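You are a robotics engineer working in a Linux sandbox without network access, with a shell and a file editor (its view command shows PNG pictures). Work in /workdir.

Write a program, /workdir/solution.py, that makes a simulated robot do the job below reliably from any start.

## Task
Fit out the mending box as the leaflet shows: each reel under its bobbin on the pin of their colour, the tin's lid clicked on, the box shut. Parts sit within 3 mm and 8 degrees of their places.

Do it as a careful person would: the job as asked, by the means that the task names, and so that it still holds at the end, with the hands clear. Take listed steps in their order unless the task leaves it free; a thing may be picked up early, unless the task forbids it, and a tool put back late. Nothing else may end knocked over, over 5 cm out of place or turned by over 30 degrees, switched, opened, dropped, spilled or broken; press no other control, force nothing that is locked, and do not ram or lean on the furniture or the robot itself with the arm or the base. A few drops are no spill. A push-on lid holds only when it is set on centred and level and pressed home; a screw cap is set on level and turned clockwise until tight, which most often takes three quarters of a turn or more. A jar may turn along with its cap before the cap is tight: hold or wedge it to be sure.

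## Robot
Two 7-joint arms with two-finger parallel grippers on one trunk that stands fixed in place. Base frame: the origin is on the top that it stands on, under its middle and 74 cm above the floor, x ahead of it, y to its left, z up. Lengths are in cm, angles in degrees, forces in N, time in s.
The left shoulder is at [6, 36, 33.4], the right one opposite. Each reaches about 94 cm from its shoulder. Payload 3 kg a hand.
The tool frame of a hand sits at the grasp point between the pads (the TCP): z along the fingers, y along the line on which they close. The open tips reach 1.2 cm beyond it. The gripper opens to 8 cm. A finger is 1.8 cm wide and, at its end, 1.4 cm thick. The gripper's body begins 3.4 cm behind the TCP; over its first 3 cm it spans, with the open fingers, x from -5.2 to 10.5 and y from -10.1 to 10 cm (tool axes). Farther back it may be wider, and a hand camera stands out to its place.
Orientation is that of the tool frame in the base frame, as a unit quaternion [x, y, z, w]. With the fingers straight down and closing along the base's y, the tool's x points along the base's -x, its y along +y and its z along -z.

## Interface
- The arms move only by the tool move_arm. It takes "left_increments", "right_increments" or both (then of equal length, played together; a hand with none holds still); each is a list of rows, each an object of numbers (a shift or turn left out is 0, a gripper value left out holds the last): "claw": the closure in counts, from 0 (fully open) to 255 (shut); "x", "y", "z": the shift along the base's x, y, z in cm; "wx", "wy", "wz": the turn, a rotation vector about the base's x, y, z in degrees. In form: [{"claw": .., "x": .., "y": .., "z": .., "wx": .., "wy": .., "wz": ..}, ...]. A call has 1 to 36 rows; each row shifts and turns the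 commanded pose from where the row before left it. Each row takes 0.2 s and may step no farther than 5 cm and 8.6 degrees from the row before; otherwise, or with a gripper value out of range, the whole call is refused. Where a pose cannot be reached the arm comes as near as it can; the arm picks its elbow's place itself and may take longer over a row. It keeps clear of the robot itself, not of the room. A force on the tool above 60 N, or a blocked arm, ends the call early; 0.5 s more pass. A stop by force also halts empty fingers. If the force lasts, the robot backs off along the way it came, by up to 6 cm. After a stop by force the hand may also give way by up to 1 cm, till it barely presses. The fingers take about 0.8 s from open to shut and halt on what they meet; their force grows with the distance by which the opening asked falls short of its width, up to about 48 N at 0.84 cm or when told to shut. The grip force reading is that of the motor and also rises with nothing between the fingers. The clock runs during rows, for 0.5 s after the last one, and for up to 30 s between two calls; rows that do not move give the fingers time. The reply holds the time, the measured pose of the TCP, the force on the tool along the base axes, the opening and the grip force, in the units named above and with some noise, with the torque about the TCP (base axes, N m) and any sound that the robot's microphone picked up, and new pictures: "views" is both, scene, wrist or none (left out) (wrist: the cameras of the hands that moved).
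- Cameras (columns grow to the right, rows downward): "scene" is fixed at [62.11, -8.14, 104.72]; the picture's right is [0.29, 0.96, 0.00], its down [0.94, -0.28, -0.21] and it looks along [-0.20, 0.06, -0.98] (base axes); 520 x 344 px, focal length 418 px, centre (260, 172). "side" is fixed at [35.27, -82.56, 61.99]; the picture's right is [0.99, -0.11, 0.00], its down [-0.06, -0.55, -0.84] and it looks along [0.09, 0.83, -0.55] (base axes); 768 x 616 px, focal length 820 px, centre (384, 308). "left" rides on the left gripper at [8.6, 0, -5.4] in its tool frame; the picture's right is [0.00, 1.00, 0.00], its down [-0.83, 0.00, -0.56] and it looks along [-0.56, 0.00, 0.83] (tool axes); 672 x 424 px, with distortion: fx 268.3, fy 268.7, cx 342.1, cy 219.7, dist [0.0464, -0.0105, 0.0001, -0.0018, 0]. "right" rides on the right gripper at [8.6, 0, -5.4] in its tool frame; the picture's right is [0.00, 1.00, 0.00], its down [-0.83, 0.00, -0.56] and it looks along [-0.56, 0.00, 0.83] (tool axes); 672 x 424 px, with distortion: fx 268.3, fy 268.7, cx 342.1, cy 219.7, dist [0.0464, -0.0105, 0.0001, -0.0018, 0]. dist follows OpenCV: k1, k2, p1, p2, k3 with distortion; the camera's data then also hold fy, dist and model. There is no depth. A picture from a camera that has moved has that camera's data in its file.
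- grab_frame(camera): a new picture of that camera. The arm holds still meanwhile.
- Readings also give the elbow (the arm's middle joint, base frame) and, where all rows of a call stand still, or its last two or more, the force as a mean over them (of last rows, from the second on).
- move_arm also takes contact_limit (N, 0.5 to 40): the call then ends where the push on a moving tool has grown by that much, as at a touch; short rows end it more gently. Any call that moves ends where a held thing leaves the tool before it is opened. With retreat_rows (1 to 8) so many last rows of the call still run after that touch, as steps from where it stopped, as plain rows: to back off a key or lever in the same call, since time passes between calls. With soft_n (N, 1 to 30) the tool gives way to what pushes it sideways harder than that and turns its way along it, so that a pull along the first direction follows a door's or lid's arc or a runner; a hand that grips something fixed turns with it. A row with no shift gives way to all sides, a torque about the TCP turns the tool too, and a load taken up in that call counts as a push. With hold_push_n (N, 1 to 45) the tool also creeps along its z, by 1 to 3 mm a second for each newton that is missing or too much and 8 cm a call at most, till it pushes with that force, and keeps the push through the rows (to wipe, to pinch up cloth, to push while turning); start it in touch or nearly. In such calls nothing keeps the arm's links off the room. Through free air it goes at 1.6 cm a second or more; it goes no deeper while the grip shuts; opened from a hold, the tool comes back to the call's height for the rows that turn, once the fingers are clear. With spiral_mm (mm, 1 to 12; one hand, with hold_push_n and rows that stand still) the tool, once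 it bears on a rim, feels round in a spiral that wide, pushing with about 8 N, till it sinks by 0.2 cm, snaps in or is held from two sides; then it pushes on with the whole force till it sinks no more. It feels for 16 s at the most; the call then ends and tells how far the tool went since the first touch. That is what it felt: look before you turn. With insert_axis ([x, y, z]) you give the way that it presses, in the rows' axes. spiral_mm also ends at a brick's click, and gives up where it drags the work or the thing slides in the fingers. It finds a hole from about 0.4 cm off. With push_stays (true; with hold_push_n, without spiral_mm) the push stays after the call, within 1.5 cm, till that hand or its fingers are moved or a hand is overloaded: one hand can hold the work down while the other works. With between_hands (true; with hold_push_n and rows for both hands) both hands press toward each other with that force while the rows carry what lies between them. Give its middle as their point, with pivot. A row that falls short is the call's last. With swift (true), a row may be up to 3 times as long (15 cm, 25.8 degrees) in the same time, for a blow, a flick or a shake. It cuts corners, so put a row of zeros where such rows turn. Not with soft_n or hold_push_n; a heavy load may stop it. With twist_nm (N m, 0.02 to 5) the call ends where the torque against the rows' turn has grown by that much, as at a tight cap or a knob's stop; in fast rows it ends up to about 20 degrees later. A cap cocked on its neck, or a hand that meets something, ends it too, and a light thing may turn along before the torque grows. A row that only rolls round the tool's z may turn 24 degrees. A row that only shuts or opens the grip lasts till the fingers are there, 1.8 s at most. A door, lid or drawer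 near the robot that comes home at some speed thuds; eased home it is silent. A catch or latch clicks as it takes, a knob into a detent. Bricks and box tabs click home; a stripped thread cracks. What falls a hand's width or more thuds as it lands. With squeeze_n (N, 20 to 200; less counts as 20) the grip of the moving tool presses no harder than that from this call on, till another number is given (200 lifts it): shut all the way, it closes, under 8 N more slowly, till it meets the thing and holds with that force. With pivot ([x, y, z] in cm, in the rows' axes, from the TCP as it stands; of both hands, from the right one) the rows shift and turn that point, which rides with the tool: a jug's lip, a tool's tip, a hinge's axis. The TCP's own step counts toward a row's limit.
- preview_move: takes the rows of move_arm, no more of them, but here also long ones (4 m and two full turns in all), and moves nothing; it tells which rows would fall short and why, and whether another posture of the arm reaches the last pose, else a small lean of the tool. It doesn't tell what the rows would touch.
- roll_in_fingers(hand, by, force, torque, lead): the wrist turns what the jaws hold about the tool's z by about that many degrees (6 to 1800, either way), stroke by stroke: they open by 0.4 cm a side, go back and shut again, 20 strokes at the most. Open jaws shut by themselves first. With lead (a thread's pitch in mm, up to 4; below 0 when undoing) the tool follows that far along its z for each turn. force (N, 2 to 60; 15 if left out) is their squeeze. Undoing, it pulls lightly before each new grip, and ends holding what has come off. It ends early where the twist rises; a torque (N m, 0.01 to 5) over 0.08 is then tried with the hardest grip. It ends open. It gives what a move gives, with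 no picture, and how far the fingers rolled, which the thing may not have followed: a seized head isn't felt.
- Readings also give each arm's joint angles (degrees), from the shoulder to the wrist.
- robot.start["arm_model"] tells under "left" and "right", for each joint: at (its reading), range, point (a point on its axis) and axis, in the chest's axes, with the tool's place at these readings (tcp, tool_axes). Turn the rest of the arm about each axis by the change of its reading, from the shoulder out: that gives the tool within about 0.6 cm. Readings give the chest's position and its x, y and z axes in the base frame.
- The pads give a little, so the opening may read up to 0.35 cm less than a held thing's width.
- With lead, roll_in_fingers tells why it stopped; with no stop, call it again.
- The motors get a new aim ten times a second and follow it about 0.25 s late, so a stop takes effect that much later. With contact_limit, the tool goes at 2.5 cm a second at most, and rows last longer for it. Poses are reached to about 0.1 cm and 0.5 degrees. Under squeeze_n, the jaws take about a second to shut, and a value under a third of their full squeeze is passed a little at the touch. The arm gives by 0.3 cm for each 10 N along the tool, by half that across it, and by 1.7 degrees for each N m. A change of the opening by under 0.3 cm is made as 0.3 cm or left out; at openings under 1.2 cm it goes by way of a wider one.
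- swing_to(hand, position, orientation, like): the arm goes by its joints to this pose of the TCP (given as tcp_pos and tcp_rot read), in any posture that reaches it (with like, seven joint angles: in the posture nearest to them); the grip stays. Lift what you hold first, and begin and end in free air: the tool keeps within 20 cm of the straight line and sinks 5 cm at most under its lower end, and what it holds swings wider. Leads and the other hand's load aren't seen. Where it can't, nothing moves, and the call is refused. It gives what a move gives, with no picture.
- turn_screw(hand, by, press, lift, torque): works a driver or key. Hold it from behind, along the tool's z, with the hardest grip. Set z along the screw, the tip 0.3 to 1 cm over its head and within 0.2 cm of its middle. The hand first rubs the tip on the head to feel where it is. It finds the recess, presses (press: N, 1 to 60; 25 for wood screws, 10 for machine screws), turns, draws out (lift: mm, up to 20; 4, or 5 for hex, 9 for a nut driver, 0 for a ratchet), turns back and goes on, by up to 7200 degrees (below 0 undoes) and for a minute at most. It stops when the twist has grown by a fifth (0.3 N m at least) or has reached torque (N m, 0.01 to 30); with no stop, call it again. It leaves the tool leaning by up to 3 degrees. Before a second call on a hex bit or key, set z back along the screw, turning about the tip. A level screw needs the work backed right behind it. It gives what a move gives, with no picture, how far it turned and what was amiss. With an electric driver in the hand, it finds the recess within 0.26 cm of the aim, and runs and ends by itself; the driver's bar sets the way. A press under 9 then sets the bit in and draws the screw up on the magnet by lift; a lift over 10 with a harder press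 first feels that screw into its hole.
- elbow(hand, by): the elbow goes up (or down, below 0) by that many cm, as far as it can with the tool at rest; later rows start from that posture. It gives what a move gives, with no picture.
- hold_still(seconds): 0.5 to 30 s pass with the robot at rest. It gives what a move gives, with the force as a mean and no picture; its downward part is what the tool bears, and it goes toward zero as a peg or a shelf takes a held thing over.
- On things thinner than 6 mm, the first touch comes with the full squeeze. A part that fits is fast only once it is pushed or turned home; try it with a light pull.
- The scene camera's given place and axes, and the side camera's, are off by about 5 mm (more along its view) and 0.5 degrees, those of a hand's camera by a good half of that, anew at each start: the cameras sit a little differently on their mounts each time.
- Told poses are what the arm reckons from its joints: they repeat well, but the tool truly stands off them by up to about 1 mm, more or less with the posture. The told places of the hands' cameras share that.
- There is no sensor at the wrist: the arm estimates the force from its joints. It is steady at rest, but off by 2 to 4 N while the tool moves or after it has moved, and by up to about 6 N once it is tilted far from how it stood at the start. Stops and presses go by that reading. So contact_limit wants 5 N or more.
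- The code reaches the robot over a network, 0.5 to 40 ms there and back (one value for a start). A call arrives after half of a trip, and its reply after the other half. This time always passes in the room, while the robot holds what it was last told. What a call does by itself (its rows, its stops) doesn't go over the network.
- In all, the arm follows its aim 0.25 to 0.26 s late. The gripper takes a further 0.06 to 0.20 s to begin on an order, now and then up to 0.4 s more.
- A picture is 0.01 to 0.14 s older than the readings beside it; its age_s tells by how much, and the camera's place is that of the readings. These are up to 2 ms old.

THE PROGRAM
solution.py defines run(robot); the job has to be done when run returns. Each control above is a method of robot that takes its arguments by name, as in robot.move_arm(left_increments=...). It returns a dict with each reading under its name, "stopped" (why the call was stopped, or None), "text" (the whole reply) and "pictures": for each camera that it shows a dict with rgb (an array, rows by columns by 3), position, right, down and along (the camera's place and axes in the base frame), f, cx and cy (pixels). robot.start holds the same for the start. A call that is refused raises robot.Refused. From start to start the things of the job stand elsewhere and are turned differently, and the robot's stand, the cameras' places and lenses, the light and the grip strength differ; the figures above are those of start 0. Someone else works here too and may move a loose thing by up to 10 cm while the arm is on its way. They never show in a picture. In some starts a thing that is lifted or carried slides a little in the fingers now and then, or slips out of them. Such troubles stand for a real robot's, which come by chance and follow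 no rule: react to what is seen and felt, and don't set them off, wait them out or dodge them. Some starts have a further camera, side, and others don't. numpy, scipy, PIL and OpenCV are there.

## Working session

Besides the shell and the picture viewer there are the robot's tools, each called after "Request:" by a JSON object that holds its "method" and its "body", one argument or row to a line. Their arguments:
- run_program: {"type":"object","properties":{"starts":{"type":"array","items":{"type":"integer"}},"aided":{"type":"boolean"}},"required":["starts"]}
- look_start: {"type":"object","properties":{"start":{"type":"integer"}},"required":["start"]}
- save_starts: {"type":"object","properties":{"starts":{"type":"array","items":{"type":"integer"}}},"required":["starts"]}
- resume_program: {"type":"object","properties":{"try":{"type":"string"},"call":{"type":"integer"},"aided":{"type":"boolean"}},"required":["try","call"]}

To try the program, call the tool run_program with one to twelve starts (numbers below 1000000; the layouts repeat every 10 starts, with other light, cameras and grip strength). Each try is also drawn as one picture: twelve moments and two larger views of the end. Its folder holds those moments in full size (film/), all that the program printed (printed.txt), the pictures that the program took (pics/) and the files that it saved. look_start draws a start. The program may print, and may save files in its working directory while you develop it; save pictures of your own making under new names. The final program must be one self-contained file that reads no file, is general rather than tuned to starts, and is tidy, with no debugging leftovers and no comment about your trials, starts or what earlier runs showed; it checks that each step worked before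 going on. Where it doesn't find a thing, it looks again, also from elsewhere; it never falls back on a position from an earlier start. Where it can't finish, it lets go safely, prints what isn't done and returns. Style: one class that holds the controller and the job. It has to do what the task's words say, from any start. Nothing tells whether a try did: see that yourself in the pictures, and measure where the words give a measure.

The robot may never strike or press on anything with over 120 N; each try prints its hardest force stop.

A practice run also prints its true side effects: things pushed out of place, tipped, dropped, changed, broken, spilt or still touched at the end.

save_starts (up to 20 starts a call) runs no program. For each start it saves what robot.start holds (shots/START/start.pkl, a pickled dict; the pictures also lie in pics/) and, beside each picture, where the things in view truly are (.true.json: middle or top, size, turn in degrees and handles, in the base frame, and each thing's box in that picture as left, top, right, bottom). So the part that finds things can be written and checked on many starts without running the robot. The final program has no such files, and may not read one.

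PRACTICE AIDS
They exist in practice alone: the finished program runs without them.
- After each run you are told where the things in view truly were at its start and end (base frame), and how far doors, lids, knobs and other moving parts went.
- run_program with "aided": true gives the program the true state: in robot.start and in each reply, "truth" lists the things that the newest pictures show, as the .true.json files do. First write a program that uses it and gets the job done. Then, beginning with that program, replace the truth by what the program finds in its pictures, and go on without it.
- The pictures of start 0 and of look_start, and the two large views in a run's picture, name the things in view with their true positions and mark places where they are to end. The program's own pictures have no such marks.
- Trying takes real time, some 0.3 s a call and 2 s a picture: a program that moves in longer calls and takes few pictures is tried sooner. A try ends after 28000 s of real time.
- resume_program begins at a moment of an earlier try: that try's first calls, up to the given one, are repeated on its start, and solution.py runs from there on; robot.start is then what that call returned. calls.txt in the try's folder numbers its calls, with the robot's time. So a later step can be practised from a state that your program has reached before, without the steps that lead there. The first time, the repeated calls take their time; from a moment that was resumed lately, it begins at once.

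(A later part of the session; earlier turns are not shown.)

```bash
cd /workdir && sed -n 1,480p src/d_job.py
```

```text
# --------------------------------------------------------------------- job

SURE = 0.3
ATTEMPTS = 6
MAT_MIDDLE, MAT_HALF = np.array([0.6, -5.9]), np.array([38.6, 16.1])
LEVEL = np.array([1, 1, 0.1, 0, 0, 5])
STILL = 0.03 * LEVEL


class MendingBox:
    """Drives the left arm through the leaflet's steps; the right arm keeps out of the way."""

    def __init__(self, robot):
        self.robot = robot
        self.reply = robot.start
        self.hand = self.aim = self.read_pose("left")
        self.told_mount = inverse(self.hand) @ camera_pose(robot.start["pictures"]["left"])
        self.mount, self.gains = self.told_mount, np.ones(3)
        self.shoulders = {side: np.array(robot.start["arm_model"][side]["point"][0][:2]) for side in ("left", "right")}
        self.things = kit()
        self.box = self.mat = self.view = None
        self.room, self.feet = [], []
        self.held = self.in_hand = None
        self.clicked = False

    # ---- the arm

    def read_pose(self, side):
        pose = frame(*self.reply[f"{side}_tcp_pos"])
        pose[:3, :3] = Rotation.from_quat(self.reply[f"{side}_tcp_rot"]).as_matrix()
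        return pose @ FINGERS_DOWN

    @property
    def width(self):
        return self.reply["left_gripper_width"]

    def bearing(self, pose):
        """The hand's yaw at this place with its last joint in the middle of its range."""
        way = pose[:2, 3] - self.shoulders["left"]
        return np.degrees(np.arctan2(way[1], way[0])) + np.mean(self.robot.start["arm_model"]["left"]["range"][6])

    def wrist_turn(self, pose):
        return wrap(yaw_of(pose) - self.bearing(pose))

    def path(self, start, end, step):
        """Poses along a straight line, eased at both ends, turning the way that the wrist allows."""
        ends = []
        for pose in (start, end):
            yaw = self.bearing(pose) + self.wrist_turn(pose)
            ends.append(np.r_[pose[:3, 3], yaw, rotation_vector(frame(yaw=-yaw) @ pose)])
        change = ends[1] - ends[0]
        rows = max(np.linalg.norm(change[:3]) / step, (abs(change[3]) + np.linalg.norm(change[4:])) / 8.4)
        pace = np.ones(max(1, int(np.ceil(rows))))
        if step > 1 and rows > 0.5:
            pace = np.r_[0.5, pace[1:], 0.5]
        states = ends[0] + np.outer(np.cumsum(pace) / pace.sum(), change)
        return [frame(*state[:4], lean=state[4:]) for state in states]

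    @staticmethod
    def rows_along(poses):
        steps = [np.r_[b[:3, 3] - a[:3, 3], rotation_vector(b @ inverse(a))] for a, b in zip(poses, poses[1:])]
        return [dict(zip(("x", "y", "z", "wx", "wy", "wz"), map(float, step))) for step in steps]

    def play(self, rows, **options):
        """Run rows on the left arm; tells whether they ran to their end without a touch."""
        for first in range(0, len(rows), 36):
            self.reply = self.robot.move_arm(left_increments=rows[first:first + 36], **options)
            self.hand = self.read_pose("left")
            self.clicked |= any(sound in str(self.reply.get("heard")) for sound in ("snap", "click"))
            note(self, options)  #DBG
            stopped = self.reply["stopped"] or ""
            if stopped:
                self.aim = self.hand
            empty = self.held and self.width < 0.4 * min(self.held.width, self.held.shape.height)
            if empty or self.held and "left the tool" in stopped:
                self.held.pose = frame(*self.hand[:2, 3], self.mat[2, 3])
                self.held.lost, self.held = True, None
                raise RuntimeError("it slipped out of the fingers")
            if stopped and "contact_limit" not in options:
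                raise RuntimeError(f"the arm was stopped: {stopped}")
            if stopped:
                return False
        return True

    @staticmethod
    def claw(width):
        return int(round(255 * (1 - np.clip(width / 8, 0, 1))))

    def follow(self, poses, opening=None, **options):
        """Go through the poses; `opening` is a row's number and the width that the fingers take from there on."""
        rows = self.rows_along([self.aim] + poses)
        if opening:
            rows[opening[0]]["claw"] = self.claw(opening[1])
        self.aim = poses[-1]
        return self.play(rows, **options)

    def move(self, pose, step=3.5, **options):
        return self.follow(self.path(self.aim, pose, step), **options)

    def settle(self, pose, within, size):
        """Take out what the arm falls short of a nearby pose in free air, for a thing of this half size."""
        for _ in range(3):
            turn = np.radians(np.linalg.norm(rotation_vector(pose @ inverse(self.hand))))
            log("    settle", (inverse(pose) @ self.hand)[:3, 3], rotation_vector(inverse(pose) @ self.hand))  #DBG
            if max(np.linalg.norm((pose - self.hand)[:3, 3] * [1, 1, 0.5]), turn * size) < within:
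                break
            self.aim = self.hand
            self.move(pose, 1.0)
        self.aim = self.hand

    def open_to(self, width):
        self.play([{"claw": self.claw(width)}, {"z": 0.0}])

    def grip(self, force):
        self.play([{"claw": 255}, {"z": 0.0}, {"z": 0.0}], squeeze_n=force)

    def carried_points(self):
        points = [PALM_POINTS, finger_points(self.width)]
        if self.held:
            points.append(carry(self.in_hand, self.held.shape.edges[:, :3]))
        return np.vstack(points)

    def cruising_height(self, pose):
        """The height at which a hand turned like this, and its load, clear everything on the mat."""
        return max(map(top_of, self.blocks(but=self.held))) + 0.8 - (self.carried_points() @ pose[2, :3]).min()

    def above(self, pose):
        return raised(pose, max(0, self.cruising_height(pose) - pose[2, 3]))

    def travel(self, *stops, width=None):
        """Rise, and pass over the things to above the last stop, giving the leaflet a wide berth."""
        corner = self.above(self.aim)
        poses = self.path(self.aim, corner, 1.5) if corner[2, 3] > self.aim[2, 3] + 0.1 else []
        opening, points = width and (len(poses), width), self.carried_points()[::3]
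        for stop in stops:
            stop = self.above(stop)
            for pose in self.path(corner, stop, 3.0)[:-1]:
                depth = 0.5 - distance_to(carry(pose, points), self.room[:1]).min()
                poses.append(frame(*(-1.15 * max(depth, 0) * self.mat[:3, 1])) @ pose)
            poses.append(stop)
            corner = stop
        poses = [p for a, b in zip([self.aim] + poses, poses)
                 for p in (self.path(a, b, 3) if np.linalg.norm(b[:3, 3] - a[:3, 3]) > 4.5 else [b])]
        self.follow(poses + poses[-1:], opening)
        self.aim = self.hand

    def lower(self, pose):
        """Shift to over a pose and feel the way down to it between the pads; tells whether that way was free."""
        way = UP - pose[2, 1] * pose[:3, 1]
        over = frame(*(way / way[2] * (self.aim[2, 3] - pose[2, 3]))) @ pose
        return self.follow(self.path(self.aim, over, 1) + self.path(over, pose, 0.5), contact_limit=10)

    def within_reach(self, pose):
        poses = self.path(self.aim, self.above(pose), 3.0)
        rows = self.rows_along([self.aim, *poses[2:-1:3], poses[-1], pose])
        return "fall short" not in self.robot.preview_move(left_increments=rows)["text"]

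    def move_right(self, pose, width):
        """Take the right hand straight to a pose and then set its fingers; gives their opening."""
        start = self.read_pose("right")
        change = np.r_[(pose - start)[:3, 3], rotation_vector(pose @ inverse(start))]
        count = int(max(np.linalg.norm(change[:3]) / 3, np.linalg.norm(change[3:]) / 7)) + 5
        rows = self.rows_along([nudged(start, share * change) for share in np.linspace(0, 1, min(count, 33))])
        self.reply = self.robot.move_arm(right_increments=rows)
        log("  right", (self.read_pose("right") - pose)[:3, 3], rotation_vector(self.read_pose("right") @ inverse(pose)), self.reply["right_joint angles"], self.reply["right_gripper_width"], self.reply["right_ft_force"], self.reply["stopped"])  #DBG
        self.reply = self.robot.move_arm(right_increments=[{"claw": self.claw(width)}, {"z": 0.0}])
        return self.reply["right_gripper_width"]

    def park_right_arm(self):
        self.move_right(frame(*(self.shoulders["right"] + [39, -12]), 34, -30), 8)

    # ---- looking

    def look(self):
        """A picture from the hand's camera, which also gives the hand's pose more finely."""
        self.reply = {**self.reply, **self.robot.grab_frame(camera="left")}
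        picture = self.reply["pictures"]["left"]
        self.hand = camera_pose(picture) @ inverse(self.told_mount)
        fingers = blocks_at(self.hand, finger_blocks(self.width))
        self.view = make_view(picture, self.hand @ self.mount, fingers, self.gains)
        self.view.hand = self.hand
        keep(self, self.view)  #DBG
        return self.view

    def pose_of(self, thing):
        if thing is self.held:
            return self.hand @ self.in_hand
        return self.box @ thing.home if thing.done else thing.pose

    def blocks(self, but=None, box=True):
        """The space taken by all that has been found."""
        blocks = self.feet + (blocks_at(self.box, BOX.blocks) if box else [])
        for thing in self.things:
            if thing is not but and not thing.lost:
                blocks += blocks_at(self.pose_of(thing), thing.shape.blocks)
        return blocks

    def ground(self):
        """The box's floor, the mat and the table."""
        return (blocks_at(self.box, [brick(0, 0, -5, 0, 12.8, 8.3)])
                + blocks_at(self.mat, [brick(*MAT_MIDDLE, -5, 0, *MAT_HALF), brick(0, 0, -9, -0.6, 99, 99)]))

    def find_box(self, view, near, radius, height, enough=0.25):
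        rests = [frame(z=near[2], yaw=yaw) for yaw in range(0, 360, 4)]
        sightings = search(view, BOX, rests, near, radius, self.blocks(box=False), height, count=2)
        log("box", sightings[:1])  #DBG
        if sightings and sightings[0].score > enough:
            self.box = sightings[0].pose
            return True
        return False

    def track_box(self, views):
        """Bring the box's pose up to date; tells whether the views show the box.

        Past its own lid, so little of it shows that its pose can only be confirmed.
        """
        blocks, glimpse = self.blocks(box=False), self.held and self.held.shape is BOX_LID
        sighting = judge(views, BOX, fit(views, BOX, self.box, STILL if glimpse else LEVEL, blocks), blocks)
        if sighting.edges < 0.45 and not glimpse:
            pose = fit(views, BOX, home_in(views[0], BOX, self.box, blocks).pose, LEVEL, blocks)
            sighting = clearest(sighting, judge(views, BOX, pose, blocks))
        log("  track box", sighting.seen, [sighting], self.box)  #DBG
        if sighting.edges > 0.35:
            self.box = sighting.pose
            return True
        if glimpse:
            return sighting.edges > 0.15 or sighting.seen < 80
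        return any(self.find_box(view, self.box[:3, 3], 14, 0.1) for view in views)

    def look_down(self, place, height, turn):
        """A view from so high above a place on the mat, with the wrist turned so far from its middle."""
        place = self.mat @ frame(*carry(inverse(self.mat), place[:3, 3])[:2].clip([-27, -24], [42, 5]), height)
        self.travel(frame(*place[:3, 3], self.bearing(place) + turn), width=8)
        return self.look()

    def look_round(self, place, height=13):
        turns = sorted((-135, -45, 45, 135), reverse=bool(self.wrist_turn(self.aim) > 0))
        return [self.look_down(place, height, turn) for turn in turns]

    def first_views(self):
        """Views of the table from the scene camera, and then from the raised hand too."""
        for y in (None, -10, 10):
            if y is not None:
                self.move(frame(52, y, 34, -30))
                yield self.look()
            picture = self.robot.grab_frame(camera="scene")["pictures"]["scene"]
            yield make_view(picture, camera_pose(picture))

    def get_bearings(self):
        self.park_right_arm()
        for view in self.first_views():
            if self.find_box(view, np.array([45.0, 0, 1]), 55, 0.1, 0.1):
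                first = self.box
                self.lay_out_room(first)
                if self.calibrate() or self.calibrate():
                    moved = np.abs(carry(self.box - first, BOX.edges[:, :3])).max() > 3
                    return self.lay_out_room(raised(first, (self.box - first)[2, 3]) if moved else self.box)
        raise RuntimeError("the box was not found")

    def lay_out_room(self, box):
        """The mat's frame, and what the hand has to keep clear of: the leaflet and the robot's feet."""
        self.mat = box @ frame(z=BOX_FOOT)
        leaflet = blocks_at(self.mat @ frame(-3, 12, lean=(-29, 0, 0)), [brick(0, 10, -5, 33, 32, 10)])
        self.room = leaflet + [drum(0, 0, 0, 60, 9), drum(*self.shoulders["right"], 0, 45, 10)]

    def inside_mat(self, points):
        """How far the points lie inside the mat's wooden border."""
        return (MAT_HALF - abs(carry(inverse(self.mat), points)[..., :2] - MAT_MIDDLE)).min(-1)

    def calibrate(self):
        """Find the camera's colour cast and how it sits on the hand, from views of the box and the fingers.

        Tells whether the views agree.
        """
        views, traces, pads, linings = [], [], [], []
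        for turn, height in ((50, 20.5), (120, 13.5), (35, 11.5), (-50, 13.5), (-130, 11.5)):
            view = self.look_down(self.box @ frame(0, -1), height, turn)
            if not self.find_box(view, self.box[:3, 3], 14, *((0.5, 0.25) if views else (1.2, 0.15))):
                if not views:
                    return False
                continue
            pose = fit([view], BOX, self.box, (1, 1, 1, 1, 1, 1))
            views.append(view)
            traces.append(trace(view, outline(view, BOX, pose), pose, 1.5))
            pads.append(self.trace_pads(view))
            floor = grid(span(10, 0.25), span(1, 0.5), [0])
            floor = carry(pose, floor[in_sight(view, BOX, pose, floor, [])])
            linings += list(pixel_values(view.image, project(view, floor)))
            if linings:
                self.gains = LINING / np.median(linings, axis=0).clip(30)

        def errors(values):
            mount = nudged(self.told_mount, values[:6])
            box = nudged(self.box, np.r_[values[6:9], 0, 0, values[9]])
            wobbles = values[10:].reshape(-1, 6)
            parts = []
            for view, traced, pad, wobble in zip(views, traces, pads, wobbles):
                parts += [misses(view, traced, box, nudged(view.hand, wobble) @ mount),
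                          misses(view, pad, np.eye(4), mount)]
            parts = np.concatenate(parts)
            softened = parts / (1 + (parts / 0.3) ** 2) ** 0.25
            return np.r_[softened, (wobbles * [30, 30, 30, 12, 12, 12]).ravel(), values[:6]]

        values = least_squares(errors, np.zeros(10 + 6 * len(views))).x
        log("calibration", len(views), np.percentile(abs(errors(values)), [50, 85, 95]), abs(values[10:]).max(), abs(values[:6]).max())  #DBG
        if sum(len(pad.points) > 0.85 * len(PAD_LINES) for pad in pads) < 2 or len(views) < 3:
            return False
        if np.percentile(abs(errors(values)), 90) > 0.7 or abs(values[10:]).max() > 0.25:
            return False
        self.mount = nudged(self.told_mount, values[:6])
        self.box = nudged(self.box, np.r_[values[6:9], 0, 0, values[9]])
        log("mount", values[:6].round(3).tolist(), "wobble", abs(values[10:].reshape(-1, 6)).max(0).round(3).tolist(), self.box[:3, 3], yaw_of(self.box), [len(p.points) for p in pads])  #DBG
        return True

    @staticmethod
    def trace_pads(view):
        """The lines of the open fingers' pads in a view, wherever the camera sits on its mount."""
        pose = view.hand
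        for reach, step, blur in ((1.6, 0.1, 2), (0.2, 0.04, 1)):
            poses = pose @ nudged_all(np.eye(4), grid(*[span(reach, step)] * 3, [0], [0], [0]), np.zeros(3))
            pose = poses[edge_scores(view, PAD_LINES, poses, blur).argmax()]
        pads = Record(edges=PAD_LINES, blocks=[], middle=np.zeros(3))
        return trace(view, PAD_LINES, fit([changed(view, blocks=[])], pads, pose, (1, 1, 1, 0, 0, 0)), 1.5)

    def rests(self, thing, yaws=range(0, 180, 5)):
        """The ways in which a thing may stand on the mat."""
        return [frame(z=self.mat[2, 3], yaw=yaw_of(self.mat) + yaw) for yaw in (yaws if thing.shape.symmetry else [0])]

    def mat_border(self):
        """The wood round the mat, whose edges are not those of a divider."""
        middles = MAT_MIDDLE + radials(4)[:, :2] * (MAT_HALF + 59)
        return blocks_at(self.mat, [brick(x, y, -5, 1, 60, 60) for x, y in middles])

    def standing(self, views, thing, near, radius, rests):
        """Sightings of a thing standing on the mat, best first."""
        blocks = self.blocks(but=thing) + self.ground()[:1] + self.room[:1] + self.mat_border() * thing.board
        return identify(views, thing.shape, rests, near[:3, 3], radius, blocks)

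    def spot(self, views, thing, near, radius, rests, enough=0.27):
        """Search the views for a thing standing on the mat; tells whether it was found."""
        sightings = self.standing(views, thing, near, radius, rests)
        log("  spot " + thing.name, sightings[:1], self.mat if sightings else "", [round(float(s.score), 2) for s in sightings if np.abs(s.pose - sightings[0].pose).max() > 1.5][:2])  #DBG
        if sightings and sightings[0].score > enough:
            thing.pose, thing.lost = sightings[0].pose, False
            return True
        return False

    def survey(self):
        """Look along the whole mat for every thing, the large ones first."""
        views = []
        for x in (31, 14, -4, -20):
            self.travel(self.mat @ frame(x, -6, 16, 195), width=8)
            views.append(self.look())
        middle = self.mat @ frame(*MAT_MIDDLE)
        for thing in sorted(self.things, key=lambda t: -t.shape.half.max()):
            if not self.spot(views, thing, middle, 48, self.rests(thing, (0, 90))) and thing.shape.symmetry:
                self.spot(views, thing, middle, 48, self.rests(thing))
        for thing in self.things:
            self.note_berth(thing)

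    def note_berth(self, thing):
        """Remember where a thing first stood. A divider stands in feet, which stay on the mat."""
        if thing.berth is None and not thing.lost:
            thing.berth = frame(*thing.pose[:2, 3], self.mat[2, 3], yaw_of(thing.pose))
            self.feet += blocks_at(thing.berth, DIVIDER_FEET * thing.board)

    def seeds(self, views, thing, near, blocks):
        """Sets of rough poses for a thing that may lie anyhow near a place on the mat, and how rough they are."""
        shape = thing.shape
        if thing.board:
            edges = straight_edges(views, near[2], blocks + self.mat_border())
            for some in (edges[:6], edges[6:18]):
                yield edge_seeds(shape, some), 0.5
        elif shape is BOX_LID:
            turns = [frame(yaw=yaw, lean=(a, b, 0)) for yaw, a, b in grid(range(0, 180, 4), span(18, 6), span(12, 6))]
            yield colour_seeds(views, shape, near, turns, 6 + shape.height), 2.1
        else:
            yield self.resting_seeds(views, shape, near), 0.4
            tilts = [*range(0, 181, 15), 90, 90, 90]
            turns = [frame(yaw=yaw, lean=(tilt, 0, 0)) for yaw, tilt in grid(range(0, 360, 5), tilts)]
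            underside = changed(shape, key=int(shape.patches[0, 6]), anchor=shape.patches[0, :3])
            for guise in (shape, underside):
                yield colour_seeds(views, guise, near, turns, 6 + shape.height), 0.6 * np.sqrt(shape.half.max())

    def resting_seeds(self, views, shape, near):
        """Rough poses of a round shape that lies on its side or on an end, on the mat or on the box's floor."""
        turns = [frame(yaw=yaw, lean=(tilt, 0, 0)) for yaw, tilt in grid(range(0, 360, 5), [0, 180] + [90] * 14)]
        poses = colour_seeds(views, shape, near, turns, 1 + 2 * shape.half.max())
        middles = carry_all(poses, shape.middle[None])[:, 0]
        in_box = (abs(carry(inverse(self.box), middles)) < BOX.half)[:, :2].all(1)
        heights = np.where(abs(poses[:, 2, 2]) > 0.5, shape.half[2], shape.half[0])
        poses[:, 2, 3] += near[2] - BOX_FOOT * in_box + heights - middles[:, 2]
        return poses

    def seek(self, views, thing, place):
        """Search views from all round a place for a thing that may lie anyhow."""
        shape, blocks = thing.shape, self.blocks(but=thing) + self.ground() + self.room
        solids = [block for block in blocks if not block.round or block.half.min() > 0.65]
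        known = [(BOX, self.box)] + [(other.shape, self.pose_of(other)) for other in self.things if not other.lost]
        views = [with_depth(dim_edges_of(view, known * (shape is not BOX_LID)), blocks) for view in views]
        starts = [sighting.pose for sighting in self.standing(views, thing, place, 20, self.rests(thing))[:3]]
        starts += [place, self.box @ thing.home]
        best = likeliest([polish(views, shape, pose, blocks) for pose in starts], shape, blocks, solids)
        for seeds, spread in self.seeds(views, thing, np.r_[place[:2, 3], self.mat[2, 3]], blocks):
            if best.score < 0.5 + 0.08 * thing.board:
                sightings = hunt(views, shape, seeds, spread, blocks, solids) + [judge(views, shape, best.pose, blocks)]
                best = likeliest(sightings, shape, blocks, solids)
        flip = frame(z=shape.height, lean=(180, 0, 0))
        if not thing.two_faced:
            sightings = [polish(views, shape, pose, blocks, 0.15) for pose in (best.pose, best.pose @ flip)]
            sightings += [judge(views, shape, each.pose @ flip, blocks) for each in sightings]
            best = likeliest(sightings, shape, blocks, solids, detail=0.5)
        elif tilt_of(best.pose) > 90:
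            best.pose = best.pose @ flip
        if not shape.symmetry and not 6 < tilt_of(best.pose) < 174:
            upright = frame(*(carry(best.pose, shape.middle) - shape.middle), yaw_of(self.box))
            best.pose = upright if tilt_of(best.pose) < 90 else upright @ flip
        log("  seek " + thing.name, float(best.score), [best], self.mat, "tilt", tilt_of(best.pose))  #DBG
        on_mat = self.inside_mat(carry(best.pose, shape.middle)) > 1
        if best.score > (0.27 if on_mat else 0.45) + 0.15 * thing.board:
            thing.pose, thing.lost = best.pose, False

    def look_for(self, thing):
        """Search for a missing thing round its last place, then everywhere; gives the views that show it."""
        places = [self.mat @ frame(*at) for at in ((0, 0), (22, 2), (14, -15), (-8, -15), (-24, 0), (36, -10))]
        for place in places if thing.pose is None else [thing.pose] + places:
            views = self.look_round(place, 16 if thing.shape.symmetry else 13)
            disturbed = [other for other in self.things if not (other.lost or other.done)
                         and np.linalg.norm((other.pose - place)[:2, 3]) < 12 and self.is_gone(views, other)]
            for other in disturbed:
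                other.lost = True
            for each in disturbed + [thing]:
                self.seek(views, each, place)
            if not thing.lost:
                return views
        raise RuntimeError("it was not found")

    def is_gone(self, views, thing):
        """Whether the views show the place of a thing without it."""
        blocks = self.blocks(but=thing)
        sighting = judge(views, thing.shape, fit(views, thing.shape, self.pose_of(thing), LEVEL, blocks), blocks)
        log("  there?", thing.name, sighting.seen, [sighting], self.pose_of(thing))  #DBG
        return sighting.seen > 80 and sighting.edges < 0.2

    def locate(self, view, thing):
        """Bring the pose of a thing that should be in view up to date."""
        blocks = self.blocks(but=thing) + self.ground()
        sighting = home_in(view, thing.shape, thing.pose, self.blocks(but=thing))
        still = judge([view], thing.shape, fit([view], thing.shape, thing.pose, STILL, blocks), blocks)
        log("  locate", [sighting], thing.pose, "still", float(still.score))  #DBG
        if sighting.score > max(SURE * (sighting.edges < 0.6), still.score - 0.05, 0.1):
            thing.pose = sighting.pose
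        elif still.score < 0.2 and not self.spot([view], thing, thing.pose, 12, self.rests(thing), 0.45):
            raise RuntimeError("it is no longer where it was")

    # ---- taking and setting down

    def comfort(self, pose):
        """Up to 1, how far a pose of the hand keeps from the room and from the ends of the wrist's range."""
        room = distance_to(carry(pose, PALM_POINTS), self.room).min()
        turn = abs(self.wrist_turn(pose))
        return min(room, 3 * room, 1) - 0.002 * turn - 0.2 * max(turn - 140, 0)

    def merit(self, pose, width, blocks):
        """How good a pose of the hand is: room round the fingers and the palm, and comfort."""
        near = [b for b in blocks if np.linalg.norm((b.pose - pose)[:3, 3]) < 14 + b.half.max()]
        points = carry(pose, finger_points(width)), carry(pose, PALM_POINTS)
        fingers, palm = distance_to(points[0], near), distance_to(points[1], near).min()
        ground = min(distance_to(part, self.ground()).min() - gap for part, gap in zip(points, (0.07, 0.4)))
        clash = -min(fingers.min() - 0.03, palm, 3 * ground, 0)
        return 4 * min(fingers[20:].min(), 0.8) + 2 * min(palm, 0.3) - 10 * clash - 8 * (clash > 0) + self.comfort(pose)

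    def best_in_reach(self, plans):
        """Of plans with a hand's pose and a worth, the best that the arm can reach."""
        plans = sorted(plans, key=lambda plan: -plan.worth)
        while plans:
            if self.within_reach(plans[0].hand):
                return plans[0]
            plans = [plan for plan in plans if np.abs((plan.hand - plans[0].hand) * [1, 1, 1, 0.05]).max() > 0.15]
        raise RuntimeError("it is out of reach")
```

```bash
cd /workdir && sed -n 480,950p src/d_job.py
```

```text
        raise RuntimeError("it is out of reach")

    def grasp_plans(self, thing, tried):
        """The grips on a thing as it lies, each with the fingers' opening; those already tried are worth less."""
        blocks, plans = self.blocks(but=thing), []
        for grip in grips_on(thing):
            hand = thing.pose @ grip.pose
            if tilt_of(hand) < 63 and abs(hand[2, 1]) < 0.5:
                again = sum(np.abs((hand - old) * [1, 1, 1, 0.2]).max() < 0.25 for old in tried)
                shut = self.merit(hand, grip.width, blocks)
                for spare in (1.4, 0.6):
                    merit = min(shut, self.merit(hand, grip.width + spare, blocks))
                    free = merit > -3
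                    worth = merit - grip.drawback - 1.8 * (spare < 1 or not free) - 1.5 * again
                    plans.append(changed(grip, hand=hand, opening=grip.width + spare, free=free, worth=worth))
        return plans

    def in_a_ring(self, thing):
        """Whether a thing sits down in one of the box's rings, so that it cannot be drawn along."""
        points = carry(inverse(self.box) @ thing.pose, thing.shape.edges[:, :3])
        return distance_to(points, [drum(x, -ROW, -1, 0.2, radius) for x, radius in SEATS.values()]).min() < 0

    def way_out(self, thing, plans):
        """The level shift, along a free way, after which one of the planned grips on a thing has the most room."""
        blocks, points = self.blocks(but=thing), carry(thing.pose, thing.shape.edges[:, :3])
        walls = [block for block in blocks + self.room
                 if top_of(block) > points[:, 2].min() + 0.2 and distance_to(points, [block]).min() < 8]
        plans = [plan for plan in plans if plan.opening < plan.width + 1 and self.comfort(plan.hand) > -3]
        fingers = np.array([carry(plan.hand, finger_points(plan.opening)[::2]) for plan in plans])
        drawbacks = np.array([plan.drawback for plan in plans])

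        def gain(shift):
            way = points[::2] + np.linspace(0, shift, int(np.linalg.norm(shift) / 0.3) + 2)[:, None]
            gaps = distance_to(way, walls).min(1).clip(None, 0)
            if gaps.min() < gaps[0] - 0.1 or gaps[2:].min(initial=0) < -0.17 or not plans:
                return -np.inf
            sides, below = (distance_to(fingers + shift, some).min(1) for some in (walls, self.ground()))
            order = np.argsort(drawbacks - 20 * sides.clip(None, 0.5) + 20 * (below < 0.07))
            roomy = [plans[i] for i in (*order[:12], *order[12:200:10])]
            room = max(min(self.merit(frame(*shift) @ plan.hand, width, blocks) for width in (plan.opening, plan.width))
                       - plan.drawback for plan in roomy)
            return room - 0.3 * np.linalg.norm(shift) - 4 * thing.board * abs(shift @ thing.pose[:3, 1])

        ways = radials(16) @ frame(yaw=yaw_of(thing.pose if thing.board else self.box))[:3, :3].T
        return max([np.zeros(3)] + [length * way for way in ways for length in (0.6, 1.1, 1.6, 2.2, 3, 4.5)], key=gain)

    def drag(self, thing, shift):
        """Lay the shut fingers on a hemmed-in thing and draw it along."""
        blocks, middle = self.blocks(but=thing), carry(thing.pose, thing.shape.middle)
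        points = carry(thing.pose, thing.shape.edges[:, :3])
        top = points[np.hypot(*(points - middle).T[:2]) < 2.6, 2].max() + FINGER_TIP
        plans, shift = [], frame(*(shift + 0.2 * unit(shift)))
        for x, y, yaw in grid(span(0.8, 0.4), span(0.8, 0.4), range(0, 360, 15)):
            hand = frame(*(middle[:2] + (x, y)), top, yaw_of(self.box) + yaw)
            room = min(self.merit(pose, 0, blocks) for pose in (hand, shift @ hand))
            plans.append(Record(hand=hand, worth=room - 4 * np.hypot(x, y)))
        hand = self.best_in_reach(plans).hand
        log("  drag", shift[:3, 3] @ self.mat[:3, :3], hand[:3, 3] - middle, self.merit(hand, 0, blocks))  #DBG
        self.travel(hand)
        self.grip(25)
        if self.lower(raised(hand, 0.5)) and not self.move(raised(hand, -0.8), 0.2, contact_limit=6):
            self.follow([self.aim] * 4 + self.path(self.aim, shift @ self.aim, 0.25), hold_push_n=8)
            self.aim = self.hand
            log("  dragged", (self.hand - hand)[:3, 3] @ self.mat[:3, :3], self.reply["left_ft_force"])  #DBG
        self.move(self.above(self.aim), 1.0)
        thing.lost = True
        self.track_box([self.look_down(self.box, 13, 45)])

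    def vantage(self, thing, plan):
        """Above a grasp, turned from it no more than it takes to see the thing well; a board never edge-on."""
        turns = (0, 60, -60, 120, -120, 180)[thing.board:6 - thing.board]
        poses = [self.above(frame(*plan.hand[:3, 3], yaw_of(plan.hand) + turn)) for turn in turns]
        poses = [pose for pose in poses if self.comfort(pose) > 0.2] or [max(poses, key=self.comfort)]
        blocks, counts = self.blocks(but=thing), []
        for pose in poses:
            view = changed(self.view, pose=pose @ self.mount, blocks=blocks_at(pose, finger_blocks(plan.opening)))
            counts.append(len(outline(view, thing.shape, thing.pose, blocks)))
        return next(pose for pose, count in zip(poses, counts) if count >= 0.7 * max(counts))

    def reach_round(self, thing, tried):
        """Bring the open fingers round a thing, following it if it is moved; gives the plan of the grip."""
        for _ in range(3):
            plan, before = self.best_in_reach(self.grasp_plans(thing, tried)), thing.pose
            log("  grasp worth", plan.worth, "drawback", plan.drawback, "open", plan.opening, "tilt", tilt_of(plan.hand), "in hand", tilt_of(plan.pose), plan.pose[:3, 3])  #DBG
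            self.travel(self.vantage(thing, plan), width=plan.opening)
            high = self.look()
            self.locate(high, thing)
            if np.abs(thing.pose - before).max() < 0.6:
                break
        else:
            raise RuntimeError("its place is not clear")
        self.aim = self.hand
        if tilt_of(plan.hand) > 3:
            self.travel(thing.pose @ plan.pose)
        if not self.lower(thing.pose @ plan.pose) and (self.hand - thing.pose @ plan.pose)[2, 3] > 0.25:
            tried.append(plan.hand)
            raise RuntimeError("the fingers met something on their way down")
        low, shape, blocks = self.look(), thing.shape, self.blocks(but=thing)
        lean = 3 * (tilt_of(thing.pose) > 0.01)
        slack = (0.3, 0.3, 0.05, lean, lean, 5 * bool(shape.symmetry or lean))
        sighting = judge([low], shape, fit([high, low], shape, thing.pose, slack, blocks), blocks)
        if sighting.edges < 0.25 and not (lean or shape.symmetry):
            sighting = home_in(low, shape, thing.pose, blocks)
        if sighting.edges < 0.25:
            sighting = judge([low], shape, polish([high, low], shape, thing.pose, blocks, 0.25).pose, blocks)
        log("  low", sighting.seen, [sighting], thing.pose)  #DBG
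        shift = np.linalg.norm(((sighting.pose - thing.pose) @ plan.pose)[:3, 3])
        if sighting.seen > 30:
            if sighting.edges < 0.22 or shift > 0.6:
                tried.append(plan.hand)
                raise RuntimeError("it is not between the fingers")
            thing.pose = sighting.pose
        self.settle(thing.pose @ plan.pose, 0.12, shape.half.max())
        return plan

    def pick(self, thing, tried):
        """Take a thing up; tells whether it is held so that it can go straight into the box."""
        plan = self.reach_round(thing, tried)
        off = inverse(self.hand) @ thing.pose @ plan.pose
        self.in_hand = frame(off[0, 3], 0, off[2, 3], lean=rotation_vector(off) * [0, 1, 0]) @ inverse(plan.squared)
        self.grip(200 if thing.shape.symmetry and plan.width == thing.width else 25)
        log("  gripped", self.width, self.reply["left_grasp_force"], self.in_hand[:3, 3])  #DBG
        if not max(0.15, plan.width - 0.7) < self.width < plan.width + 0.3:
            self.open_to(plan.opening)
            tried.append(plan.hand)
            raise RuntimeError("the grip missed it")
        self.held = thing
        self.see_in_hand(self.look(), standing=True)
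        if thing.board:
            self.level_board()
        self.move(raised(self.aim, 1.2), 0.6)
        return plan.drawback < 1

    def level_board(self):
        """Raise the lower end of a held divider that slopes, so that it does not jam between the box's walls."""
        along = self.pose_of(self.held)[:3, 0]
        if abs(along[2]) > 0.02:
            lift = abs(along[2]) * self.held.shape.half[0] * UP
            turn = np.degrees(np.arcsin(along[2])) * unit(np.cross(UP, along))
            self.move(nudged(self.aim, np.r_[lift, turn], carry(self.in_hand, self.held.shape.middle)), 0.4)

    def turn_upright(self):
        """Hand a divider that is held flat or upside down to the right hand, which turns it, and take it back."""
        thing, inverted = self.held, tilt_of(self.in_hand) > 135
        quarter = frame(yaw=90 if inverted else 90 * np.sign(self.in_hand[1, 2]))
        self.travel(frame(*(self.shoulders["right"] + [46, 33 + self.in_hand[0, 3]]), self.mat[2, 3] + 27, -90))
        middle = carry(self.pose_of(thing), thing.shape.middle)
        vice = frame(*middle, lean=(90, 0, 0)) @ frame(z=thing.shape.half[0] - 0.6, yaw=-90 * inverted)
        try:
            self.move_right(vice @ frame(z=8), 6)
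            if not 0.15 < self.move_right(vice, 0) < 0.9:
                raise RuntimeError("the right hand missed it")
            self.held = None
            self.open_to(5)
            self.move(raised(self.aim, 4), 1.0)
            for _ in range(1 + inverted):
                vice = vice @ quarter
                self.move_right(vice, 0)
            self.in_hand = frame(-thing.grip[0], 0, -thing.grip[2])
            self.move(frame(*(middle - thing.shape.middle), -90) @ inverse(self.in_hand), 1.0)
            self.grip(200)
            self.held = thing
        finally:
            self.move_right(self.read_pose("right"), 6)
            self.move_right(vice @ frame(z=8), 6)
            self.park_right_arm()

    def see_in_hand(self, view, standing=False):
        """Bring the held thing's pose in the fingers up to date. While it still stands, its height is known."""
        shape, axes, blocks = self.held.shape, view.hand[:3, :3], self.blocks(but=self.held)
        pose, turns = view.hand @ self.in_hand, bool(shape.symmetry)

        def refit(slack, x=(0,), z=(0,), pitch=(0,), yaw=(0,), blur=0.8, reaches=(3, 2, 1.5)):
            poses = view.hand @ nudged_all(np.eye(4), grid(x, [0], z, [0], pitch, yaw), np.zeros(3)) @ self.in_hand
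            start = best_of([view], shape, pose, poses, blur, blocks)
            return judge([view], shape, fit([view], shape, start, slack, blocks, axes, reaches), blocks)

        def credit(slid):
            slide = inverse(view.hand) @ slid.pose @ inverse(self.in_hand)
            return slid.edges - 0.13 - 0.3 * abs(slide[0, 3]) - 0.004 * tilt_of(slide)

        sighting = refit((0.01, 0.01, 0.005, 0.03, 0.03, 0.2 * turns), reaches=(2, 1.5))
        steady = sighting  #DBG
        if standing and not self.held.board:
            sighting = clearest(sighting, refit((0.1, 0.1, 0.02, 0.3, 0.3, 2 * turns), x=span(0.3, 0.03)))
        elif shape is BOX_LID:
            slack = (0.03, 0.02, 0.03, 0.1, 1, 1)
            slid = refit(slack, z=span(0.6, 0.1), pitch=span(5, 1), yaw=span(10, 0.4), blur=2)
            sighting = clearest(refit(slack), slid)
        elif not self.held.board:
            limits = [(0.1, 0.8, 12), (0.8, 0.8, 12), (1.3, 1.3, 34)][:3 if sighting.edges < 0.25 else 2]
            slid = max((refit((0.2, 0.05, 0.2, 0.3, 3, 0), span(x, 0.1), span(z, 0.1), span(pitch, 2))
                        for x, z, pitch in limits), key=credit)
            if credit(slid) > max(sighting.edges, 0.15):
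                sighting = slid
        log("  in hand", [steady], view.hand, *(["| SLID" * (not standing) or "|", [sighting], view.hand] * (sighting is not steady)))  #DBG
        self.in_hand = inverse(view.hand) @ sighting.pose

    def goal(self, home, yaw):
        """The hand's pose, turned as near to this yaw as it may be, with which the held thing is at `home`."""
        spin = yaw - yaw_of(home @ inverse(self.in_hand))
        if self.held.shape.symmetry:
            spin = 180 * round(spin / 180)
        return home @ frame(yaw=spin) @ inverse(self.in_hand)

    def bring(self, goal):
        """Carry the held thing to above the hand's pose `goal`, turning long things clear of box and leaflet."""
        stops = [goal]
        if self.held.shape.symmetry and abs(wrap(yaw_of(goal) - yaw_of(self.aim))) > 10:
            spot = carry(self.mat, (0, -8, 0)) if self.held.shape is BOX_LID else self.held.berth[:3, 3]
            stops[:0] = [frame(*spot, yaw_of(pose)) for pose in (self.aim, goal)]
        self.travel(*stops)

    def best_goal(self, home):
        """The hand's pose with the most room round it in which the held thing is at `home`."""
        blocks, goals = self.blocks(but=self.held), [self.goal(home, yaw) for yaw in range(0, 360, 5)]
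        return max(goals, key=lambda goal: self.merit(goal, self.width + 0.5, blocks))

    def hover(self, thing):
        """Carry the held thing to over its home, wherever the box now is; gives the hand's yaw there."""
        for _ in range(3):
            before, goal = self.box, self.best_goal(self.box @ thing.home)
            log("  place yaw", wrap(yaw_of(goal) - yaw_of(self.box)), self.merit(goal, self.width + 0.5, self.blocks(but=thing)))  #DBG
            self.bring(self.above(goal) @ frame(1, 0, 3) if thing.shape is BOX_LID else goal)
            view = self.look()
            self.see_in_hand(view)
            if not self.track_box([view]):
                break
            if np.abs((self.box - before) @ thing.home).max() < 0.8:
                self.aim = self.hand
                return yaw_of(goal)
        raise RuntimeError("the box is no longer where it was")

    def push_home(self, goal, snug):
        """Go down to the goal by feel, and push on from within `snug` of it; gives how far above it the hand ends."""
        near = raised(goal, 0.3)
        self.follow(self.path(self.aim, near, 0.25) + self.path(near, raised(goal, -0.3), 0.13), contact_limit=8)
        log("  inserted", (inverse(goal) @ self.hand)[:3, 3], self.reply["left_ft_force"], self.width)  #DBG
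        if 0.1 < self.hand[2, 3] - goal[2, 3] < snug:
            self.move(raised(goal, -1.0), 0.2, contact_limit=22)
            log("  pushed", (inverse(goal) @ self.hand)[:3, 3], self.reply["left_ft_force"], self.width)  #DBG
        return self.hand[2, 3] - goal[2, 3]

    def slot_in(self, thing):
        """Dip one end of a divider into the box and bring it up to the wall; then level it and slide it down."""
        yaw, half = self.hover(thing), thing.shape.half[0]
        goal = self.goal(self.box @ thing.home, yaw)
        corner = self.in_hand[:3, 3] - [half, 0, 0]

        def dipped(inward, height, rise):
            pitch = -np.degrees(rise / (2 * half))
            return nudged(goal, np.r_[inward * goal[:3, 0] + height * UP, pitch * goal[:3, 1]], corner)

        start = dipped(0.45, LIP_TOP + 0.35, 1.0)
        if not self.lower(start):
            raise RuntimeError("it met something on its way down")
        self.settle(start, 0.07, half)
        stops = [self.aim, dipped(0.45, 2.85, 1.0), dipped(-0.14, 2.85, 1.0), dipped(-0.18, 2.85, 0.5),
                 dipped(-0.22, 2.85, 0), dipped(-0.17, 2.75, 0)]
        poses = [pose for a, b in zip(stops, stops[1:]) for pose in self.path(a, b, 0.25)]
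        if not self.follow(poses, contact_limit=14):
            raise RuntimeError("it did not go between the walls")
        for aside, skew in ((0, 0), (0.12, 0), (-0.12, 0), (0, 0.12), (0, -0.12)):
            self.track_box([self.look()])
            goal = self.goal(self.box @ thing.home @ frame(y=aside, yaw=np.degrees(skew / half)), yaw)
            log("  level", (inverse(goal) @ self.hand)[:3, 3], rotation_vector(inverse(goal) @ self.hand))  #DBG
            goal = goal @ frame(x=(inverse(goal) @ self.hand)[0, 3])
            self.settle(raised(goal, 2.75), 0.08, half)
            if self.push_home(goal, thing.snug) < 1.0:
                return
        raise RuntimeError("it did not go into its guides")

    def insert(self, thing):
        """Seat the held thing straight down on its pin, in its ring or on its rim."""
        self.clicked &= thing.shape is not TIN_LID
        for offset in ((0, 0), (0, 0), (0.15, 0), (-0.15, 0), (0, 0.15), (0, -0.15)):
            yaw = self.hover(thing)
            goal = self.goal(self.box @ thing.home, yaw) @ frame(*offset)
            if self.lower(raised(goal, thing.entry + 0.35)):
                self.see_in_hand(self.look())
                goal = self.goal(self.box @ thing.home, yaw) @ frame(*offset)
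                self.settle(raised(goal, thing.entry + 0.3), 0.06, thing.shape.half.max())
                self.push_home(goal, 0 if thing.shape is TIN_LID else thing.snug)
                self.see_in_hand(self.look())
                proud = (inverse(self.box @ thing.home) @ self.pose_of(thing))[2, 3]
                if proud < (thing.snug if thing.shape is TIN_LID else 0.22):
                    return
            self.move(self.above(self.aim), 1.0)
        raise RuntimeError("it did not go into its place")

    def release(self):
        """Let go of the held thing where it stands, and rise clear of it."""
        thing = self.held
        thing.pose, self.held = self.pose_of(thing), None
        self.open_to(self.width + 0.5)
        self.move(self.above(self.aim), 1.0)

    def plan_set_down(self, thing):
        """The hand's pose that leaves the held thing on a free spot of the mat: upright if it can, else on its side."""
        blocks, plans = self.blocks(but=thing), []
        spots = carry(self.mat, grid(range(-18, 35, 2), range(-18, 3, 2), [0]))
        room = np.minimum(distance_to(spots + 0.5 * UP, blocks), self.inside_mat(spots)).clip(None, 5)
        room -= 0.03 * np.linalg.norm(spots - self.hand[:3, 3], axis=1)
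        tipping = np.degrees(np.arctan2(thing.shape.half[0], thing.shape.half[2]))
        for _ in range(4):
            spot, free = spots[room.argmax()], room.max()
            room -= 9 * (np.linalg.norm(spots - spot, axis=1) < 5)
            for yaw, pitch in grid(range(0, 360, 20), span(60, 3)):
                hand = frame(*spot, yaw, (0, pitch, 0))
                hand = raised(hand, spot[2] - carry(hand @ self.in_hand, thing.shape.edges[:, :3])[:, 2].min())
                tilt = tilt_of(hand @ self.in_hand)
                tilt = min(tilt, 180 - tilt) if thing.two_faced else tilt
                lean = tilt / tipping
                drawback = min(4.4 * lean + 6.4 * lean ** 4, 6 + abs(tilt - 90) / 4, 10 + (180 - tilt) / 6)
                if drawback < 12:
                    merit = self.merit(hand, self.width + 0.5, blocks)
                    plans.append(Record(hand=hand, worth=merit - drawback + free / 2))
        plan = self.best_in_reach(plans)
        log("  set down", (inverse(self.mat) @ plan.hand)[:3, 3], "hand tilt", tilt_of(plan.hand), "thing tilt", tilt_of(plan.hand @ self.in_hand), plan.worth)  #DBG
        return plan.hand

    def set_down(self):
        """Put the held thing on the mat: a divider or the box's lid where it first stood, others on a free spot."""
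        thing = self.held
        if thing.board and tilt_of(self.in_hand) > 45:
            self.turn_upright()
        self.move(self.above(self.aim), 1.0)
        self.see_in_hand(self.look())
        goal = self.best_goal(thing.berth) if thing.shape.symmetry else self.plan_set_down(thing)
        self.bring(goal)
        self.aim = self.hand
        if self.lower(raised(goal, 1.2)):
            self.settle(raised(goal, 1.2), 0.06, thing.shape.half.max())
            self.push_home(goal, 0)
        self.release()
        thing.lost = True

    def press_on(self, thing):
        """Press on the middle of a thing with the shut fingers; the tin's lid harder and harder, till it clicks."""
        blocks, middle = self.blocks(but=thing), carry(thing.pose, (0, 0, thing.shape.height + FINGER_TIP))
        top = max((frame(*middle, yaw_of(self.aim) + turn) for turn in range(0, 360, 30)),
                  key=lambda pose: min(self.merit(pose, 0, blocks), 3))
        self.travel(top)
        self.grip(25)
        if self.lower(raised(top, 0.6)):
            self.settle(raised(top, 0.6), 0.08, 1)
        for force, step in ((22, 0.2), (36, 0.2), (40, 0.35)):
            self.move(raised(self.aim, -1 - force / 20), step, contact_limit=force)
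            log("  press", (inverse(top) @ self.hand)[:3, 3], self.reply["left_ft_force"])  #DBG
            if self.clicked or thing.shape is not TIN_LID:
                return self.move(self.above(self.aim), 1.0)
        raise RuntimeError("it did not click")

    def near_home(self, thing, pose, proud=0.0):
        off = inverse(self.box @ thing.home) @ pose
        askew = abs(wrap(yaw_of(off), 180)) * bool(thing.shape.symmetry)
        rim = np.radians(max(tilt_of(off), askew)) * thing.shape.half.max()
        return np.hypot(*off[:2, 3]) < 0.28 and max(abs(off[2, 3]), rim) < 0.25 + proud and tilt_of(off) < 8

    def is_home(self, views, thing):
        home, blocks = self.box @ thing.home, self.blocks(but=thing)
        slack = (0.3, 0.3, 0.1, 2, 2, 2 * bool(thing.shape.symmetry))
        sighting = judge(views, thing.shape, fit(views, thing.shape, home, slack, blocks), blocks)
        log("  result", sighting.seen, [sighting], home)  #DBG
        return sighting.edges > 0.2 and self.near_home(thing, sighting.pose)

    # ---- the leaflet's steps

    def fetch(self, thing, tried):
        """Get a thing into the fingers the right way up, standing it up first if need be.

        Where it turns out to lie in its place already, gives the views that show that.
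        """
        for go in range(7):
            if thing.lost:
                views = self.look_for(thing)
                self.note_berth(thing)
                if len(tried) % 3 < 2 and self.near_home(thing, thing.pose, thing.snug / 2):
                    tried.append(np.eye(4))
                    return views
                plans = self.grasp_plans(thing, tried)
                if go < 3 and plans and not any(plan.free for plan in plans) and not self.in_a_ring(thing):
                    shift = self.way_out(thing, plans)
                    if shift.any():
                        self.drag(thing, shift)
                        continue
            if self.pick(thing, tried):
                return []
            self.set_down()
        raise RuntimeError("it could not be stood up")

    def fit_in(self, thing, tried):
        """One go at a thing: fetch it, seat it, let go and check it."""
        views = self.fetch(thing, tried)
        if self.held:
            if thing.board:
                self.slot_in(thing)
            else:
                self.insert(thing)
            self.release()
        if not self.clicked if thing.shape is TIN_LID else views and not self.near_home(thing, thing.pose):
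            self.press_on(thing)
            views = []
        if not views:
            views = [self.look()]
            if thing.shape is not BOX_LID:
                self.track_box(views)
        thing.done = self.is_home(views, thing)
        if not thing.done:
            raise RuntimeError("it does not sit in its place")

    def recover(self, thing):
        """After a mishap, empty the hand, doubt where the thing is and make sure of the box."""
        self.aim = self.hand
        if self.held:
            self.set_down()
        self.move(self.above(self.aim), 1.0)
        thing.lost = True
        if not self.track_box(self.look_round(self.box)) and thing.shape is not BOX_LID:
            raise RuntimeError("the box was not found")

    def work_on(self, thing):
        tried = []
        for attempt in range(ATTEMPTS):
            log("==", thing.name, self.reply["clock"])  #DBG
            try:
                if attempt:
                    self.recover(thing)
                if attempt == ATTEMPTS // 2 and thing.shape is not BOX_LID:
                    self.inspect()
                return self.fit_in(thing, tried)
            except (RuntimeError, self.robot.Refused) as trouble:
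                print(f"{thing.name}: {trouble}")
                log("TROUBLE", trouble)  #DBG
        raise RuntimeError(f"the {thing.name} could not be fitted")

    def inspect(self):
        """Look into the box from all round, and fit again what is no longer in its place."""
        views = self.look_round(self.box)
        self.track_box(views)
        for thing in [thing for thing in self.things if thing.done and self.is_gone(views, thing)]:
            thing.done, thing.lost = False, True
            self.work_on(thing)

    def withdraw(self):
        """Empty the hand, by feel if nothing else works, and raise it clear."""
        self.aim = self.hand
        for step in (self.set_down, lambda: self.move(raised(self.aim, -30), 0.5, contact_limit=8), self.release):
            try:
                if self.held:
                    step()
            except (RuntimeError, self.robot.Refused) as trouble:
                print(f"While letting go: {trouble}")
        self.move(raised(self.aim, 12), 2.0, contact_limit=30)

    def run(self):
        *contents, lid = self.things
        try:
            self.get_bearings()
            self.survey()
            for thing in contents:
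                self.work_on(thing)
            self.inspect()
            self.work_on(lid)
        except (RuntimeError, self.robot.Refused) as trouble:
            print(f"Stopped, as {trouble}. Not done: " + ", ".join(t.name for t in self.things if not t.done))
        self.withdraw()


def run(robot):
    MendingBox(robot).run()
```

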